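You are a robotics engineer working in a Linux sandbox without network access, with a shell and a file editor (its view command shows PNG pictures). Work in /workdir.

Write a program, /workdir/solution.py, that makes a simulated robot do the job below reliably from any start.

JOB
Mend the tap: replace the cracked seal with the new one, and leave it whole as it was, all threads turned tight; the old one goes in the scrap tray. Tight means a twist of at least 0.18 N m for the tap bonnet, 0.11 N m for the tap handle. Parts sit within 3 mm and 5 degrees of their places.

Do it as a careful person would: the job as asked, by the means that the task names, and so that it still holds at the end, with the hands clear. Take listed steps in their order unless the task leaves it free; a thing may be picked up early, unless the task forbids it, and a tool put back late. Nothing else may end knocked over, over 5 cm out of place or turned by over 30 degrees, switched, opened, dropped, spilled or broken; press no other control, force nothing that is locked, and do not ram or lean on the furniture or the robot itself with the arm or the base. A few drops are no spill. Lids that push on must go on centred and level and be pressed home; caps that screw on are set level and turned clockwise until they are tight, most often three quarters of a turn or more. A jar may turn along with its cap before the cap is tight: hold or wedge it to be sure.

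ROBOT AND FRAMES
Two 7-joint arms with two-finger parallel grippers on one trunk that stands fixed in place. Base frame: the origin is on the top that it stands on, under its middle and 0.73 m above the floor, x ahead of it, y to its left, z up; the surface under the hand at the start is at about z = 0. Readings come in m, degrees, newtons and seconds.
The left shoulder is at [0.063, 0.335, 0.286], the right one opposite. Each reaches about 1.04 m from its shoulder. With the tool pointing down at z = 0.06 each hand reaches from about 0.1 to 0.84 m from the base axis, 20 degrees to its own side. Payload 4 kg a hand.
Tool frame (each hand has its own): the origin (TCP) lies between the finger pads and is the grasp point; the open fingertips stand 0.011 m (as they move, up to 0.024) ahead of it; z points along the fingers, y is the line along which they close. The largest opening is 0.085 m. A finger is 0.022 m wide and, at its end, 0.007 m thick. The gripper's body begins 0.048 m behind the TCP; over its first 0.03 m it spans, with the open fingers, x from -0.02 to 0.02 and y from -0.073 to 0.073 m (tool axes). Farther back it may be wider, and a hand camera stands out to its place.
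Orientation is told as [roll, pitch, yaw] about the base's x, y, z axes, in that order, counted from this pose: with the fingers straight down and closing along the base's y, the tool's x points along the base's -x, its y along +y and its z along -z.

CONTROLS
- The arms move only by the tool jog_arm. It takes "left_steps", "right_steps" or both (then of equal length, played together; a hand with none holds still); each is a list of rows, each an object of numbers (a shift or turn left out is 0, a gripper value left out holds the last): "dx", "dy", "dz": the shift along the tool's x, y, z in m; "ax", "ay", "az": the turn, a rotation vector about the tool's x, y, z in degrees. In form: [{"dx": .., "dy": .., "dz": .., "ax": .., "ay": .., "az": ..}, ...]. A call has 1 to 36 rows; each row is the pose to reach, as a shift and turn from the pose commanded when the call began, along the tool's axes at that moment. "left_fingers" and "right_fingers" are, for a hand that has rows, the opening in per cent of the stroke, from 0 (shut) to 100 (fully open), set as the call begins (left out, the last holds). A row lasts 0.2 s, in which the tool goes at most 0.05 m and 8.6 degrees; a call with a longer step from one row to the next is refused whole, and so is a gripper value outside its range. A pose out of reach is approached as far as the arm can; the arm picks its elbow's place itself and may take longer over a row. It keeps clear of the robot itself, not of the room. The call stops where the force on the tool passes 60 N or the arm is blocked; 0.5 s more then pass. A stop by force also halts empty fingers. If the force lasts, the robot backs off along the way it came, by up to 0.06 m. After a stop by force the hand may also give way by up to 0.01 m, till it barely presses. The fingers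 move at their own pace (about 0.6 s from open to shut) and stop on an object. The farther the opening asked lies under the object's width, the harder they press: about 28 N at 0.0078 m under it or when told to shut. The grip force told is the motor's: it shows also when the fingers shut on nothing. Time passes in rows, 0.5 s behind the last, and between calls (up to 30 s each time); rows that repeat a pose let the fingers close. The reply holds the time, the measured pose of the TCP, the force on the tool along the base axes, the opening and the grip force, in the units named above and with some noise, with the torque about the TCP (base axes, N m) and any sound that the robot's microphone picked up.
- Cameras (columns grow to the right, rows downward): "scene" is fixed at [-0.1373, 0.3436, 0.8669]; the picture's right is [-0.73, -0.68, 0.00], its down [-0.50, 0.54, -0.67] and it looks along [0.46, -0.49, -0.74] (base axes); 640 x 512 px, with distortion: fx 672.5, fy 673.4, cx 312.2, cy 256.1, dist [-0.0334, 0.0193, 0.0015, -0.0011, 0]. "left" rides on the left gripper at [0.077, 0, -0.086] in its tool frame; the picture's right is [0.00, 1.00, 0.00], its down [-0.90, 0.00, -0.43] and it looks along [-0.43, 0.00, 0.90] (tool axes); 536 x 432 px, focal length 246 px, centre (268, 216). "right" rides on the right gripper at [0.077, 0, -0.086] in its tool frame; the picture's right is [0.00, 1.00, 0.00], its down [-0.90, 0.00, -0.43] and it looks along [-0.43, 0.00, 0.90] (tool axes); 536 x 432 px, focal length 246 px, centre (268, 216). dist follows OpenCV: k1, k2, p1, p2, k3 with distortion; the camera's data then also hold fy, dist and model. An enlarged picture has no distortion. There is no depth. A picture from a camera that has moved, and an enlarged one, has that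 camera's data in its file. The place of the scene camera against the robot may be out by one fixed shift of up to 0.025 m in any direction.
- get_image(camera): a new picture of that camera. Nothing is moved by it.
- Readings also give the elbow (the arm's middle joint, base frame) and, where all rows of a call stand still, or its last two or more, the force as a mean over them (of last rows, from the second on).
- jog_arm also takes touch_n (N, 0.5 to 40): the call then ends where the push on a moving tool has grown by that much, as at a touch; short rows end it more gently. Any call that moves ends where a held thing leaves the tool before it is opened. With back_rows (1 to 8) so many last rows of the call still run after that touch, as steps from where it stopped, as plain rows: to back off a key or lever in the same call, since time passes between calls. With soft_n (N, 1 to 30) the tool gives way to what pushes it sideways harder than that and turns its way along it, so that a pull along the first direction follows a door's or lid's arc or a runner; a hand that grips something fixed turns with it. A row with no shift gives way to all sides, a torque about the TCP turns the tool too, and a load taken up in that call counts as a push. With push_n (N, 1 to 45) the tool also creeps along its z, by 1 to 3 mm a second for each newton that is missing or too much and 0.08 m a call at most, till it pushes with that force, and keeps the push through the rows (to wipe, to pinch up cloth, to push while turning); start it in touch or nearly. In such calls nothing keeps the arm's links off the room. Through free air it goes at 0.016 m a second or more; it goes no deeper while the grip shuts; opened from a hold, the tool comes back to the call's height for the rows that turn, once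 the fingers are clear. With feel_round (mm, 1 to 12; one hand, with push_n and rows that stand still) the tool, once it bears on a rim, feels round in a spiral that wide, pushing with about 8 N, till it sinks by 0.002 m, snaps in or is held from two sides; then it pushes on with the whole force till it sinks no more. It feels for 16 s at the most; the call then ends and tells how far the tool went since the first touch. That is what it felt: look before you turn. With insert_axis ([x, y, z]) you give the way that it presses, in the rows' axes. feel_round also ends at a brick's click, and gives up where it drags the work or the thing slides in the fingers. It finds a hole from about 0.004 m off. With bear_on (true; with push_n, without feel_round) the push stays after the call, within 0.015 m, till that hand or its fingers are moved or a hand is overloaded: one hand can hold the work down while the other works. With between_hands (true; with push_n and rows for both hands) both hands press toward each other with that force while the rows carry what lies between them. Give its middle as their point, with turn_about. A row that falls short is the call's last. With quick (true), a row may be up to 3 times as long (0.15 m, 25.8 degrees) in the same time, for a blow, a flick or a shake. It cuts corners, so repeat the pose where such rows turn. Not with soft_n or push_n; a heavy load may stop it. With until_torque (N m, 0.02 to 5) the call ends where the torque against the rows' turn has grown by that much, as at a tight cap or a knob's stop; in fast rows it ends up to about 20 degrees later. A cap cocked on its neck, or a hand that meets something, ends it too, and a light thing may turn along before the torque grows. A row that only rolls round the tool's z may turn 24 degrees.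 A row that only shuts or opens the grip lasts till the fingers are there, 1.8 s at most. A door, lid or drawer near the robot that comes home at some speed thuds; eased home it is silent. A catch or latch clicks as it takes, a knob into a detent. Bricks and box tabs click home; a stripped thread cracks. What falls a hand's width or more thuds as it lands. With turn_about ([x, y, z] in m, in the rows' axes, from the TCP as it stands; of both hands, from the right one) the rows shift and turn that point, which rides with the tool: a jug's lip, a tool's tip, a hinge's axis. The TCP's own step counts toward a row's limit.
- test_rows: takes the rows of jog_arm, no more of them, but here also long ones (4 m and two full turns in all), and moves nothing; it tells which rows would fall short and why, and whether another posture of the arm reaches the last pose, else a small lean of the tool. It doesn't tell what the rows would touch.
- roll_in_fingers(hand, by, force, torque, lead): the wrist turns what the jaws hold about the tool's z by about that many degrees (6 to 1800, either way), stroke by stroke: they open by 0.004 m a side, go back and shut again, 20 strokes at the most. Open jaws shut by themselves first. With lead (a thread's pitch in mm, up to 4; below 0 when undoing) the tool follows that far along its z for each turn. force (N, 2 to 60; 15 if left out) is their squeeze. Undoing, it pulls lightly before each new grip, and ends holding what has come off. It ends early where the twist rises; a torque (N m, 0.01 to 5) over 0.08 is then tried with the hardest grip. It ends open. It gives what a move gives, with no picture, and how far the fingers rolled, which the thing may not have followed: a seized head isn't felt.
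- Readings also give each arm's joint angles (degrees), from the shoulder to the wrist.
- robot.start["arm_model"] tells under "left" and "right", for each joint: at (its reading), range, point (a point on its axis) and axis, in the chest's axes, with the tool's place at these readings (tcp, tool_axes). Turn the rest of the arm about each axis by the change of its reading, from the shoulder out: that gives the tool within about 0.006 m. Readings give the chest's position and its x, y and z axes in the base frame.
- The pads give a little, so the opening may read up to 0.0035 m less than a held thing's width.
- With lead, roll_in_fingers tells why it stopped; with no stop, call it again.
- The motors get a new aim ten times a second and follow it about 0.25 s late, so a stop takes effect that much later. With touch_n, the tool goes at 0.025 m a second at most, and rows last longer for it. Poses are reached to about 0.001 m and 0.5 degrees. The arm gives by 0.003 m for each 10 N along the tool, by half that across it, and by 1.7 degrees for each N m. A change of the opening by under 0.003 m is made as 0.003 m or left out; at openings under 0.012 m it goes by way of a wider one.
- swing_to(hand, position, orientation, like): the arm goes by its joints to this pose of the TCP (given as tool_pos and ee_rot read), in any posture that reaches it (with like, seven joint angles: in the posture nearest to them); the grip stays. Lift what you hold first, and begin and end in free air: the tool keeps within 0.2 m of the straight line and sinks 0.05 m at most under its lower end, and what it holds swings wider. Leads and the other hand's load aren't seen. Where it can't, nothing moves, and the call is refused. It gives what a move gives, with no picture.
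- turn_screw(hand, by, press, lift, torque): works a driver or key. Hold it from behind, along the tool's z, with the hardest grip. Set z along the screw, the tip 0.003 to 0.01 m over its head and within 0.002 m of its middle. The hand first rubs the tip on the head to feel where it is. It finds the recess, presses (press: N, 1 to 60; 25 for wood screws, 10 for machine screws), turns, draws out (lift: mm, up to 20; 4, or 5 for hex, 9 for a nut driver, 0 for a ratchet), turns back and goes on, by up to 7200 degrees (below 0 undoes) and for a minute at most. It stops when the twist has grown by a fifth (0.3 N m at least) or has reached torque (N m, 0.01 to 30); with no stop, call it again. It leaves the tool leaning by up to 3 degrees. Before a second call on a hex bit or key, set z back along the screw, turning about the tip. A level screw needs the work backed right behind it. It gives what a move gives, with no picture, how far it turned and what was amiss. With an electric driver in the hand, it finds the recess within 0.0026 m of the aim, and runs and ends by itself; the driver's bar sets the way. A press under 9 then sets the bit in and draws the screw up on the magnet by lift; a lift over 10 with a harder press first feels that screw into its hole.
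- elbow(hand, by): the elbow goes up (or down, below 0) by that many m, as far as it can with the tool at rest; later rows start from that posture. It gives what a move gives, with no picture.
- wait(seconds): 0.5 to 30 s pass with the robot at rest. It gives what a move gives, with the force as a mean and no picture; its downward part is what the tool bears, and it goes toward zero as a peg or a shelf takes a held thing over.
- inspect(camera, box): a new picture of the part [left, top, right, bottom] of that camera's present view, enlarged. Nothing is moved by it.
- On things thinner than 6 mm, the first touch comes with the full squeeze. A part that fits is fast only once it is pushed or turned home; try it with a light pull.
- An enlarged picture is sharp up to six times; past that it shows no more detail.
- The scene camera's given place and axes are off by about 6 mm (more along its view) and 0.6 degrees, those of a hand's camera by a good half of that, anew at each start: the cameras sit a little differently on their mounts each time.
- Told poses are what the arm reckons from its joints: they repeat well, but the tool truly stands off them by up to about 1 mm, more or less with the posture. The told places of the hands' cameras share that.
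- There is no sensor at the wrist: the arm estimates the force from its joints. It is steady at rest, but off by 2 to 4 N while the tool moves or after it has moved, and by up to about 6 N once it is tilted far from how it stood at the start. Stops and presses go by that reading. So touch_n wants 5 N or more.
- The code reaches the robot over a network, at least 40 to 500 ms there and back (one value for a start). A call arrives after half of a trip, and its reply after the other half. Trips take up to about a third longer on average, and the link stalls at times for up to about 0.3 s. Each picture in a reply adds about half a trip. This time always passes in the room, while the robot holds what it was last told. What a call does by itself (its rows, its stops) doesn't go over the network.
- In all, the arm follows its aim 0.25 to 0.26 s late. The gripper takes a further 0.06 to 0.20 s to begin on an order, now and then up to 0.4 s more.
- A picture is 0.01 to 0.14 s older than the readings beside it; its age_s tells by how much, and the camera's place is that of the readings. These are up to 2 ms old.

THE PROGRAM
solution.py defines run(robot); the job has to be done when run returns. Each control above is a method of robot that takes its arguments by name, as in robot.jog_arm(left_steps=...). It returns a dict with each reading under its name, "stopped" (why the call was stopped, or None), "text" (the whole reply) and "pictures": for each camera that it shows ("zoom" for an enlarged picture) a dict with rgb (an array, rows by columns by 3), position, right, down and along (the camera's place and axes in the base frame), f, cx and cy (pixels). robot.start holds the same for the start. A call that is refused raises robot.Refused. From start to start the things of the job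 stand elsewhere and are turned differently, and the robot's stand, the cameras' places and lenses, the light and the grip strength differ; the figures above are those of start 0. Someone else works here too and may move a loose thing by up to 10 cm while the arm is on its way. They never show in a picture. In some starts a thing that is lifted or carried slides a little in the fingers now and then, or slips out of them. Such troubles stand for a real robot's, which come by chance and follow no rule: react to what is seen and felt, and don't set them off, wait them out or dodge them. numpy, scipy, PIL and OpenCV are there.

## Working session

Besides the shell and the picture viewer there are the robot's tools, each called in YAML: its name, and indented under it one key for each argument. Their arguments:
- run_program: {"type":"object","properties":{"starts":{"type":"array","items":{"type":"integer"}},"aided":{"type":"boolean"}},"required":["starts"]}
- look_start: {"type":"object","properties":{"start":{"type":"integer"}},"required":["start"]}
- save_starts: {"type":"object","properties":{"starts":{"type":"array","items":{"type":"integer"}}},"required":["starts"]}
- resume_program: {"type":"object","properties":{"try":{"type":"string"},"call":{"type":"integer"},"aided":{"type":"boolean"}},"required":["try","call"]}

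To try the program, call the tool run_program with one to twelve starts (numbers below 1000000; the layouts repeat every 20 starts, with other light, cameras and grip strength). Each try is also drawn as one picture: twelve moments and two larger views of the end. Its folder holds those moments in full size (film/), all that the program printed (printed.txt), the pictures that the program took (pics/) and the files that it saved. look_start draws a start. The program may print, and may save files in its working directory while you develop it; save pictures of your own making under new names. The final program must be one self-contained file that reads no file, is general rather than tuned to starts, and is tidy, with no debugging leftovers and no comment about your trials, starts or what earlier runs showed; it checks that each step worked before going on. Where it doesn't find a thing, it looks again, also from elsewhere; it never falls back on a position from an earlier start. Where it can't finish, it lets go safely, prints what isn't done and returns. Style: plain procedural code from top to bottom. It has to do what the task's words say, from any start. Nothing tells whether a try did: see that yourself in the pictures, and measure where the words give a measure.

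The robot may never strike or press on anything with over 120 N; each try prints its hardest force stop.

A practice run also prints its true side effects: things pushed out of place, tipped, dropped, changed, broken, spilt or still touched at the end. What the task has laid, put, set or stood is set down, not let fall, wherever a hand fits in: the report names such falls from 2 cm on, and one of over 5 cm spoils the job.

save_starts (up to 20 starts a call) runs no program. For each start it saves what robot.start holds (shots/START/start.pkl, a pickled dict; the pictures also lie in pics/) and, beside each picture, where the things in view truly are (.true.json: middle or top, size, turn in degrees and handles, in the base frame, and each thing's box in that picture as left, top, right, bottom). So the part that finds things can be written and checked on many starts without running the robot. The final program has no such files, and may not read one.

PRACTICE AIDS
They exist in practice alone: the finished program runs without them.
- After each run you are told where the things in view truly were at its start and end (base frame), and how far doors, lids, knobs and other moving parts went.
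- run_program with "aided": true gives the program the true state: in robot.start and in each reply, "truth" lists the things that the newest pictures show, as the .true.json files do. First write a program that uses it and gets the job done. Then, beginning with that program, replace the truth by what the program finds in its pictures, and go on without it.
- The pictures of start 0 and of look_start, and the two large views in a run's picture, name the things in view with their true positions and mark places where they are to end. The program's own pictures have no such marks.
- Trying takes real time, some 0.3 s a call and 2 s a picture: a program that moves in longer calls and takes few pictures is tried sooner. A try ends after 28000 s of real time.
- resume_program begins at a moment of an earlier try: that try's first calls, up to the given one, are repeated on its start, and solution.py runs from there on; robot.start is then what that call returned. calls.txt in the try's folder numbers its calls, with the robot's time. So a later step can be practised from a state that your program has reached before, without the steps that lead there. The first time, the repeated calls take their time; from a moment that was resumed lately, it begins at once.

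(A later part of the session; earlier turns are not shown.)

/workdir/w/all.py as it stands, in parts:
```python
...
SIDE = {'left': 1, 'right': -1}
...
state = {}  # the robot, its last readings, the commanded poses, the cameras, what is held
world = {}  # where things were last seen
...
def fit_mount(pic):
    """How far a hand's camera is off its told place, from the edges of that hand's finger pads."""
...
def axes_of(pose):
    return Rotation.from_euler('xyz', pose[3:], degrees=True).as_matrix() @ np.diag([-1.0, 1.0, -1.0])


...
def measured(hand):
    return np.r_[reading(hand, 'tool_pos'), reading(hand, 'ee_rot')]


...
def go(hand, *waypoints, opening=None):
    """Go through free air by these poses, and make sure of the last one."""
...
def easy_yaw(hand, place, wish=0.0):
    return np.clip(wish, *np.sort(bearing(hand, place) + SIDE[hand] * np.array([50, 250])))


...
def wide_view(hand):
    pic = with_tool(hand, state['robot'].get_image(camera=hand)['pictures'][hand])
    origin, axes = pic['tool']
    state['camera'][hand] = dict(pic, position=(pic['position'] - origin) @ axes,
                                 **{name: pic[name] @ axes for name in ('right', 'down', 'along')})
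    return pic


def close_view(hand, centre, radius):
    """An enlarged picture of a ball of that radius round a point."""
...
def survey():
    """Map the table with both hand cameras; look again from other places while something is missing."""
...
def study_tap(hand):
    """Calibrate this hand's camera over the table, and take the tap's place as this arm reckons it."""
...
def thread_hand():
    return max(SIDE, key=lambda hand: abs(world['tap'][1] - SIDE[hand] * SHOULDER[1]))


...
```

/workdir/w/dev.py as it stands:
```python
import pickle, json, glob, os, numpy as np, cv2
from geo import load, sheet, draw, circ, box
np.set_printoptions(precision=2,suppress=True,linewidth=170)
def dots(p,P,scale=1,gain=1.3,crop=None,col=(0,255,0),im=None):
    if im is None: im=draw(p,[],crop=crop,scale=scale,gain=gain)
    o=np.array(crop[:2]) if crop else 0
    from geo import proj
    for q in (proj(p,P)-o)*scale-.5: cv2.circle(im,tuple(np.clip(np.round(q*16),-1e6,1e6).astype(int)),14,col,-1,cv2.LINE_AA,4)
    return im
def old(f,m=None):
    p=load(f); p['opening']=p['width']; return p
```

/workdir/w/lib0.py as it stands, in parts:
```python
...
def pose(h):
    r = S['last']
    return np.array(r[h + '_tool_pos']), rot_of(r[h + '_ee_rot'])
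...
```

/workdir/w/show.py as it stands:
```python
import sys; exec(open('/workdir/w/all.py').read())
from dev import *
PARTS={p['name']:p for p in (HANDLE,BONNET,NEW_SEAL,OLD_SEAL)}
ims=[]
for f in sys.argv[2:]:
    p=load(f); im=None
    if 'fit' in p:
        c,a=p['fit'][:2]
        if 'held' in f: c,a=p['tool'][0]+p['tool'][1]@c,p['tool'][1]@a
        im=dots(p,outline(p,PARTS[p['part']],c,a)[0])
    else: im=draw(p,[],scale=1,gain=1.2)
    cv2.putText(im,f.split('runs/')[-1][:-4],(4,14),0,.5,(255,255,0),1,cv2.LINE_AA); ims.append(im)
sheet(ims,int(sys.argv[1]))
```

View /workdir/w/m.png

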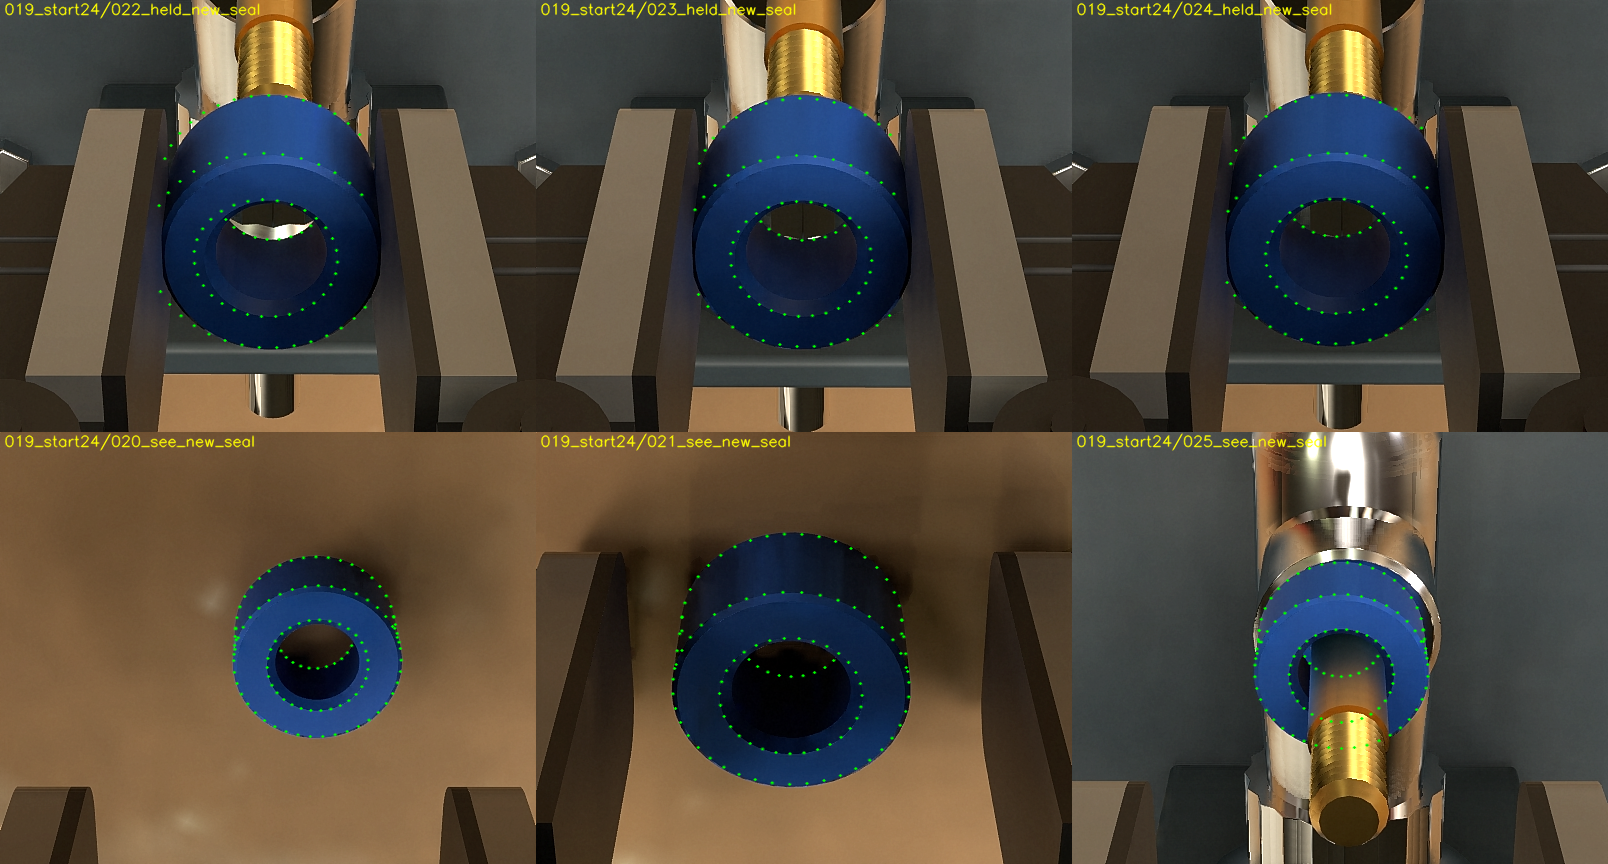

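```bash
cd /workdir/w && awk '/fit_new_seal/{p=1} /pick_up ..bonnet/{p=0} p' ../runs/019_start26/log.txt | cut -c1-190; python3 show.py 3 $(ls ../runs/019_start26/*held_new_seal.pkl | head -6)
```

```text
 286.1 #147 fit_new_seal []
 286.1 #147 pick_up ['new seal']
 286.1 #148   jog l travel 23 [280.5, 549.7, 420.5] [0.1, -0.2, 100.0] F [0.4, 0.4, 0.5] Tz -0.02 w 33.5 0.1 el 0.71  
 291.9 #149 plan right [258.0, 279.0, 27.0] [0.0, 0.0, 0.0] cost 0.0
 291.9 #150   jog r travel 25 [258.1, 279.2, 76.4] [-0.2, -0.2, 0.0] F [2.2, -1.1, -1.4] Tz 0.07 w 33.5 0.1 el 0.47  
 297.9 #151 see new seal match 0.97 moved [-2.3, 3.4, 0.1] err ([0.0, 0.2, -0.4], 'tilt', 0) 022_see_new_seal
 297.9 #152   jog r pick_up 2 [256.5, 282.4, 46.8] [-0.1, -0.2, 0.0] F [1.7, 1.7, 0.9] Tz 0.14 w 33.5 0.0 el 0.45  
 299.2 #153   jog r feel_to 5 [255.8, 282.7, 26.8] [-0.1, -0.2, 0.0] F [1.7, 1.9, 0.8] Tz 0.19 w 33.5 0.1 el 0.44  
 300.9 #154 see new seal match 0.86 moved [-0.3, -0.1, 0.1] err ([-0.2, 0.1, -0.3], 'tilt', 0) 023_see_new_seal
 300.9 #155   jog r pick_up 2 [255.9, 281.9, 26.5] [0.1, 0.0, 0.0] F [1.1, 1.1, 1.4] Tz 0.14 w 33.5 0.1 el 0.44  
 302.2 #156   jog r set_finge 1 [255.8, 281.9, 26.5] [0.1, 0.0, 0.0] F [1.0, 1.0, 1.2] Tz 0.13 w 18.7 6.5 el 0.44  
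 303.2 #157   jog r pick_up 2 [256.1, 282.9, 47.2] [0.1, 0.0, 0.0] F [1.2, 3.0, -1.2] Tz 0.15 w 18.7 6.6 el 0.45  
 304.3 #157 put_on_stud ['right']
 304.3 #158 plan right [320.0, 80.0, 112.0] [0.0, 0.0, 0.0] cost 0.9
 304.3 #159   jog r travel 12 [320.6, 79.5, 165.2] [0.1, 0.0, 0.0] F [3.0, 1.1, 0.1] Tz 0.15 w 18.7 7.2 el 0.59  
 307.6 #160 held new seal False [-3.0, -0.2, 26.7] [-8.8, 0.4] was [0.0, 0.0, 20.8] err ([2.6, -0.7, -5.5], 'tilt', 0) 024_held_new_seal
 307.6 #161   jog r bring_ove 3 [314.1, 79.7, 170.6] [-0.1, -8.8, 0.0] F [1.7, 1.4, 0.7] Tz 0.02 w 18.7 7.5 el 0.62  
 309.3 #162 held new seal True [-3.0, -0.3, 26.1] [-8.2, 0.3] was [-3.0, -0.2, 26.7] err ([4.1, -0.6, -4.7], 'tilt', 9) 025_held_new_seal
 309.3 #163   jog r bring_ove 2 [313.5, 80.4, 170.2] [0.3, -8.4, -0.1] F [2.1, 0.8, 0.6] Tz 0.04 w 18.7 6.6 el 0.62  
 310.7 #164   jog r feel_to 19 [316.0, 79.2, 144.3] [0.0, -8.4, -0.2] F [6.1, -0.1, -0.6] Tz 0.07 w 20.0 15.6 el 0.61 stopped in row 11 (right hand): the force on the tool changed by as much
 313.6 #165   jog r feel_to 10 [317.0, 79.8, 141.3] [0.3, -8.6, -0.2] F [2.5, 0.8, 1.3] Tz 0.1 w 20.5 20.5 el 0.61 stopped in row 5 (right hand): the force on the tool changed by as much as 
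 315.2 #166   jog r put_on_st 2 [312.0, 79.9, 170.3] [0.0, -8.2, 0.0] F [3.6, 0.1, 0.9] Tz 0.07 w 20.5 19.8 el 0.62  
 316.3 #167 plan right [313.0, 80.0, 117.0] [0.0, -8.3, 0.0] cost 0.5
 316.3 #168   jog r travel 2 [314.0, 79.6, 169.8] [0.0, -8.2, -0.1] F [3.6, 0.5, 0.7] Tz 0.07 w 20.5 20.4 el 0.62  
 317.5 #169 held new seal False [0.3, 0.4, 19.8] [7.6, -2.4] was [-3.0, -0.3, 26.1] err ([-0.5, -0.0, 0.2], 'tilt', 17) 026_held_new_seal
 317.5 #170   jog r bring_ove 3 [323.3, 79.1, 164.4] [0.2, 7.5, 0.0] F [3.7, 0.2, -1.4] Tz 0.07 w 20.5 20.6 el 0.57  
 319.3 #171 held new seal False [0.4, 0.9, 20.1] [9.1, -0.4] was [0.3, 0.4, 19.8] err ([-0.8, 0.1, 0.6], 'tilt', 2) 027_held_new_seal
 319.3 #172   jog r bring_ove 2 [323.4, 78.6, 164.3] [0.0, 9.1, 0.0] F [3.0, 1.5, 0.0] Tz 0.17 w 20.5 20.7 el 0.57  
 320.8 #173 held new seal True [0.6, 0.8, 20.0] [9.0, -0.4] was [0.4, 0.9, 20.1] err ([-0.4, 0.4, 0.6], 'tilt', 0) 028_held_new_seal
 320.8 #174   jog r bring_ove 2 [323.5, 78.6, 164.5] [0.0, 9.0, 0.1] F [3.0, 1.5, 0.0] Tz 0.17 w 20.5 20.1 el 0.57  
 322.1 #175   jog r feel_to 19 [323.4, 79.0, 111.7] [-0.1, 9.1, 0.0] F [1.7, 0.2, 2.6] Tz 0.21 w 20.5 20.1 el 0.55  
 326.6 #176   jog r set_finge 1 [323.4, 79.0, 110.4] [-0.1, 9.1, 0.0] F [2.6, 0.7, -0.3] Tz 0.15 w 33.5 0.1 el 0.55  
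 327.8 #177   jog r fit_new_s 3 [323.4, 78.3, 160.1] [0.0, 9.0, 0.0] F [3.0, 2.2, -0.8] Tz 0.01 w 33.5 0.0 el 0.57  
 329.0 #178 see new seal match 0.77 moved [0.4, -0.2, 0.1] err ([0.4, 0.4, -0.4], 'tilt', 0) 029_see_new_seal
 329.0 #179 plan right [320.0, 80.0, 106.0] [0.0, 0.0, -30.0] cost 5.1
```

View /workdir/w/m.png

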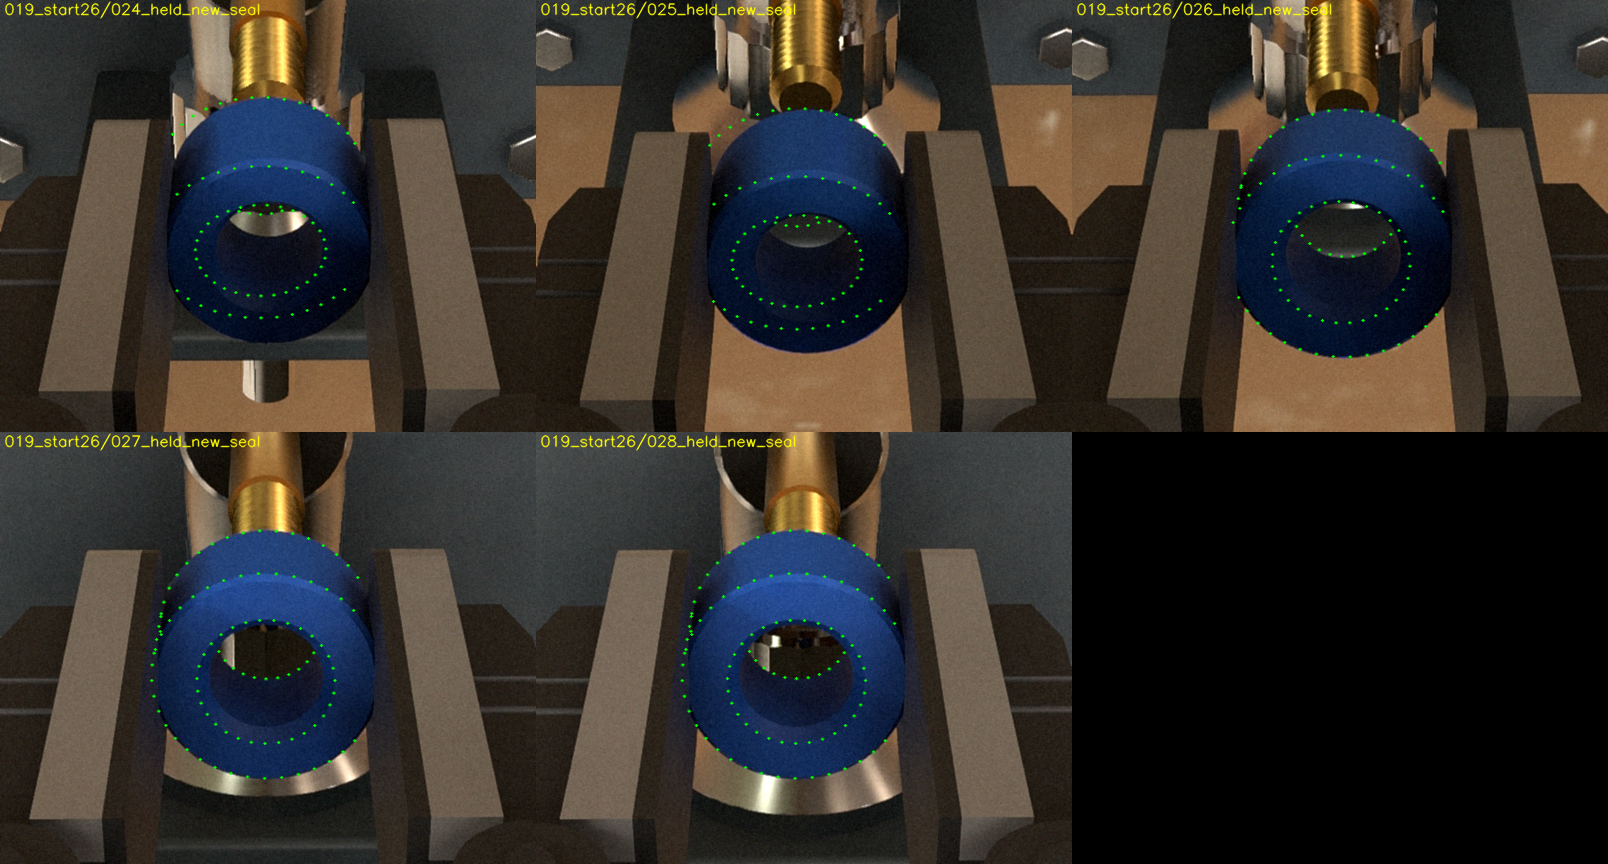

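```bash
cd /workdir/w && cp all.py all_019.py && cat all.py > ../solution.py && cat >> ../solution.py <<'E'

def run(robot):
    state.update(robot=robot, readings=robot.wait(seconds=0.5), held=None, hand=None, camera={}, mount={hand: np.zeros(6) for hand in SIDE})
    state['aim'] = {hand: measured(hand) for hand in SIDE}
    world.update({'loose': {}, 'axis': {}, 'on tap': {'handle', 'bonnet', 'cracked seal'}})
    survey()
    out = {h: [] for h in SIDE}
    def cal(hand):
        state['mount'][hand] = np.zeros(6); wide_view(hand); pose = measured(hand)
        m, match = fit_mount(close_view(hand, pose[:3] - 0.004 * axes_of(pose)[:, 2], 0.033))
        out[hand].append('%s %.2f' % (np.round(m[:3] * 1000, 1).tolist(), match))
    for pitch in (24, 0):
        for hand in SIDE:
            y = 0.05 + 0.2 * SIDE[hand]
            go(hand, np.array([0.39 - 0.0016 * pitch, y, 0.42, 0, pitch, easy_yaw(hand, (0.36, y)) / 3]), opening=0.05); cal(hand)
    hand = thread_hand(); study_tap(hand); cal(hand)
    for h in SIDE: print(h[0], *out[h])
E
```

```text
(no output)
```

run_program:
  starts: [22,29,30,31,32,34,36,37]
  aided: true

```text
start 22: the program ran to its end; ended at 31 s after 29 calls; force stops 0; side effects: none; picture: runs/020_start22/film.png
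truly, at the start (base frame, m): new seal middle [0.249, 0.154, 0.006], turned -32.0 degrees; tap bonnet middle [0.12, -0.02, 0.089], turned -90.0 degrees; tap handle middle [0.12, -0.02, 0.154], turned -90.0 degrees; drip scrap top [0.18, -0.334, 0.004], turned -97.0 degrees; leaflet middle [0.383, -0.314, 0.133], turned -81.0 degrees; handle rest middle [0.182, -0.191, 0.017], turned -110.0 degrees
truly, at the end (base frame, m): new seal middle [0.249, 0.154, 0.006], turned -32.0 degrees; tap bonnet middle [0.12, -0.02, 0.089], turned -90.0 degrees; tap handle middle [0.12, -0.02, 0.154], turned -90.0 degrees; drip scrap top [0.18, -0.334, 0.004], turned -97.0 degrees; handle rest middle [0.182, -0.191, 0.017], turned -110.0 degrees; scrap tray middle [0.18, -0.334, 0.013], turned -97.0 degrees; leaflet middle [0.383, -0.314, 0.133], turned -81.0 degrees
l [-1.1, -2.8, 2.1] 0.89 [-0.5, -2.8, 3.2] 0.68 [-0.6, -3.1, 2.3] 0.98
r [-5.9, 0.9, 2.9] 0.92 [-4.9, 0.8, 3.5] 0.64

start 29: the program ran to its end; ended at 27 s after 29 calls; force stops 0; side effects: none; picture: runs/020_start29/film.png
truly, at the start (base frame, m): new seal middle [0.047, 0.095, 0.006], turned 36.0 degrees; tap bonnet middle [0.17, 0.08, 0.089], turned -90.0 degrees; tap handle middle [0.17, 0.08, 0.154], turned -90.0 degrees; drip scrap top [0.19, -0.242, 0.004], turned -66.0 degrees; leaflet middle [0.409, -0.267, 0.133], turned -88.0 degrees
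truly, at the end (base frame, m): new seal middle [0.047, 0.095, 0.006], turned 36.0 degrees; tap bonnet middle [0.17, 0.08, 0.089], turned -90.0 degrees; tap handle middle [0.17, 0.08, 0.154], turned -90.0 degrees; drip scrap top [0.19, -0.242, 0.004], turned -66.0 degrees; handle rest middle [0.234, -0.048, 0.017], turned -92.0 degrees; scrap tray middle [0.19, -0.242, 0.013], turned -66.0 degrees; tap spares carton middle [0.46, 0.5, 0.028], turned -98.0 degrees
l [2.7, 0.5, -3.5] 0.93 [2.3, 0.4, -3.9] 0.82
r [-1.4, 0.0, 0.6] 0.92 [-1.3, 0.2, 0.5] 0.71 [-1.0, 0.5, 0.7] 0.99

start 30: the program ran to its end; ended at 36 s after 29 calls; force stops 0; side effects: none; picture: runs/020_start30/film.png
truly, at the start (base frame, m): new seal middle [0.353, 0.289, 0.006], turned -47.0 degrees; tap bonnet middle [0.27, 0.03, 0.089], turned -90.0 degrees; tap handle middle [0.27, 0.03, 0.154], turned -90.0 degrees; drip scrap top [0.282, -0.272, 0.004], turned -61.0 degrees; leaflet middle [0.502, -0.308, 0.133], turned -90.0 degrees; handle rest middle [0.243, -0.113, 0.017], turned -91.0 degrees; scrap tray middle [0.282, -0.272, 0.013], turned -61.0 degrees
truly, at the end (base frame, m): new seal middle [0.353, 0.289, 0.006], turned -47.0 degrees; tap bonnet middle [0.27, 0.03, 0.089], turned -90.0 degrees; tap handle middle [0.27, 0.03, 0.154], turned -90.0 degrees; drip scrap top [0.282, -0.272, 0.004], turned -61.0 degrees; handle rest middle [0.243, -0.113, 0.017], turned -91.0 degrees; scrap tray middle [0.282, -0.272, 0.013], turned -61.0 degrees; leaflet middle [0.502, -0.308, 0.133], turned -90.0 degrees
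l [1.4, -1.6, -4.0] 0.96 [1.0, -1.7, -3.7] 0.82
r [-4.4, -0.3, 4.5] 0.90 [-3.9, -0.4, 4.6] 0.84 [-3.4, -0.3, 4.7] 0.97

start 31: the program ran to its end; ended at 24 s after 29 calls; force stops 0; side effects: none; picture: runs/020_start31/film.png
truly, at the start (base frame, m): new seal middle [0.153, 0.238, 0.006], turned 155.0 degrees; tap bonnet middle [0.27, 0.13, 0.089], turned -90.0 degrees; tap handle middle [0.27, 0.13, 0.154], turned -90.0 degrees; drip scrap top [0.226, -0.207, 0.004], turned -71.0 degrees; leaflet middle [0.521, -0.218, 0.133], turned -73.0 degrees
truly, at the end (base frame, m): new seal middle [0.153, 0.238, 0.006], turned 155.0 degrees; tap bonnet middle [0.27, 0.13, 0.089], turned -90.0 degrees; tap handle middle [0.27, 0.13, 0.154], turned -90.0 degrees; drip scrap top [0.226, -0.207, 0.004], turned -71.0 degrees; handle rest middle [0.251, -0.037, 0.017], turned -74.0 degrees; scrap tray middle [0.226, -0.207, 0.013], turned -71.0 degrees
l [2.4, 1.5, -1.0] 0.92 [2.3, 1.3, -0.9] 0.69
r [2.4, 0.1, -2.2] 0.88 [3.0, 0.4, -1.8] 0.84 [2.6, 0.6, -1.0] 0.90

start 32: the program crashed; ended at 12 s after 12 calls; force stops 0; side effects: none; picture: runs/020_start32/film.png
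truly, at the start (base frame, m): new seal middle [0.102, 0.173, 0.006], turned 116.0 degrees; tap bonnet middle [0.17, 0.13, 0.089], turned -90.0 degrees; tap handle middle [0.17, 0.13, 0.154], turned -90.0 degrees; drip scrap top [0.216, -0.16, 0.004], turned -123.0 degrees; tap spares carton middle [0.46, 0.55, 0.028], turned -98.0 degrees; leaflet middle [0.455, -0.241, 0.133], turned -82.0 degrees
truly, at the end (base frame, m): new seal middle [0.102, 0.173, 0.006], turned 116.0 degrees; tap bonnet middle [0.17, 0.13, 0.089], turned -90.0 degrees; tap handle middle [0.17, 0.13, 0.154], turned -90.0 degrees; drip scrap top [0.216, -0.16, 0.004], turned -123.0 degrees; leaflet middle [0.455, -0.241, 0.133], turned -82.0 degrees; scrap tray middle [0.216, -0.16, 0.013], turned -123.0 degrees
Traceback (most recent call last):
  File "solution.py", line 1114, in run
    go(hand, np.array([0.39 - 0.0016 * pitch, y, 0.42, 0, pitch, easy_yaw(hand, (0.36, y)) / 3]), opening=0.05); cal(hand)
    ~~^^^^^^^^^^^^^^^^^^^^^^^^^^^^^^^^^^^^^^^^^^^^^^^^^^^^^^^^^^^^^^^^^^^^^^^^^^^^^^^^^^^^^^^^^^^^^^^^^^^^^^^^^
  File "solution.py", line 447, in go
    raise Unfinished(f'the {hand} arm did not get to where it was sent')
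<run_path>.Unfinished: the left arm did not get to where it was sent

start 34: the program crashed; ended at 13 s after 12 calls; force stops 0; side effects: none; picture: runs/020_start34/film.png
truly, at the start (base frame, m): new seal middle [0.311, 0.221, 0.006], turned -112.0 degrees; tap bonnet middle [0.17, 0.18, 0.089], turned -90.0 degrees; tap handle middle [0.17, 0.18, 0.154], turned -90.0 degrees; drip scrap top [0.189, -0.107, 0.004], turned -72.0 degrees; leaflet middle [0.481, -0.196, 0.133], turned -87.0 degrees; tap spares carton middle [0.46, 0.6, 0.028], turned -98.0 degrees
truly, at the end (base frame, m): new seal middle [0.311, 0.221, 0.006], turned -112.0 degrees; tap bonnet middle [0.17, 0.18, 0.089], turned -90.0 degrees; tap handle middle [0.17, 0.18, 0.154], turned -90.0 degrees; drip scrap top [0.189, -0.107, 0.004], turned -72.0 degrees; leaflet middle [0.481, -0.196, 0.133], turned -87.0 degrees
Traceback (most recent call last):
  File "solution.py", line 1114, in run
    go(hand, np.array([0.39 - 0.0016 * pitch, y, 0.42, 0, pitch, easy_yaw(hand, (0.36, y)) / 3]), opening=0.05); cal(hand)
    ~~^^^^^^^^^^^^^^^^^^^^^^^^^^^^^^^^^^^^^^^^^^^^^^^^^^^^^^^^^^^^^^^^^^^^^^^^^^^^^^^^^^^^^^^^^^^^^^^^^^^^^^^^^
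  File "solution.py", line 447, in go
    raise Unfinished(f'the {hand} arm did not get to where it was sent')
<run_path>.Unfinished: the left arm did not get to where it was sent

start 36: the program ran to its end; ended at 24 s after 29 calls; force stops 0; side effects: none; picture: runs/020_start36/film.png
truly, at the start (base frame, m): new seal middle [0.311, 0.286, 0.006], turned -171.0 degrees; tap bonnet middle [0.17, 0.13, 0.089], turned -90.0 degrees; tap handle middle [0.17, 0.13, 0.154], turned -90.0 degrees; drip scrap top [0.209, -0.21, 0.004], turned -111.0 degrees; leaflet middle [0.424, -0.154, 0.133], turned -94.0 degrees
truly, at the end (base frame, m): new seal middle [0.311, 0.286, 0.006], turned -171.0 degrees; tap bonnet middle [0.17, 0.13, 0.089], turned -90.0 degrees; tap handle middle [0.17, 0.13, 0.154], turned -90.0 degrees; drip scrap top [0.209, -0.21, 0.004], turned -111.0 degrees; handle rest middle [0.149, -0.016, 0.017], turned -79.0 degrees; leaflet middle [0.424, -0.154, 0.133], turned -94.0 degrees; scrap tray middle [0.209, -0.21, 0.013], turned -111.0 degrees; tap spares carton middle [0.46, 0.55, 0.028], turned -98.0 degrees
l [-1.6, 2.0, 6.0] 0.92 [-1.1, 1.8, 7.0] 0.64
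r [-0.8, 1.3, -0.5] 0.90 [-0.5, 1.0, -0.7] 0.60 [0.3, 1.4, -0.9] 0.99

start 37: the program crashed; ended at 12 s after 12 calls; force stops 0; side effects: none; picture: runs/020_start37/film.png
truly, at the start (base frame, m): new seal middle [0.138, 0.263, 0.006], turned 29.0 degrees; tap bonnet middle [0.22, 0.18, 0.089], turned -90.0 degrees; tap handle middle [0.22, 0.18, 0.154], turned -90.0 degrees; drip scrap top [0.246, -0.161, 0.004], turned -70.0 degrees; tap spares carton middle [0.51, 0.6, 0.028], turned -98.0 degrees; leaflet middle [0.479, -0.09, 0.133], turned -98.0 degrees
truly, at the end (base frame, m): new seal middle [0.138, 0.263, 0.006], turned 29.0 degrees; tap bonnet middle [0.22, 0.18, 0.089], turned -90.0 degrees; tap handle middle [0.22, 0.18, 0.154], turned -90.0 degrees; drip scrap top [0.246, -0.161, 0.004], turned -70.0 degrees; leaflet middle [0.479, -0.09, 0.133], turned -98.0 degrees; scrap tray middle [0.246, -0.161, 0.013], turned -70.0 degrees
Traceback (most recent call last):
  File "solution.py", line 1114, in run
    go(hand, np.array([0.39 - 0.0016 * pitch, y, 0.42, 0, pitch, easy_yaw(hand, (0.36, y)) / 3]), opening=0.05); cal(hand)
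    ~~^^^^^^^^^^^^^^^^^^^^^^^^^^^^^^^^^^^^^^^^^^^^^^^^^^^^^^^^^^^^^^^^^^^^^^^^^^^^^^^^^^^^^^^^^^^^^^^^^^^^^^^^^
  File "solution.py", line 447, in go
    raise Unfinished(f'the {hand} arm did not get to where it was sent')
<run_path>.Unfinished: the left arm did not get to where it was sent
```

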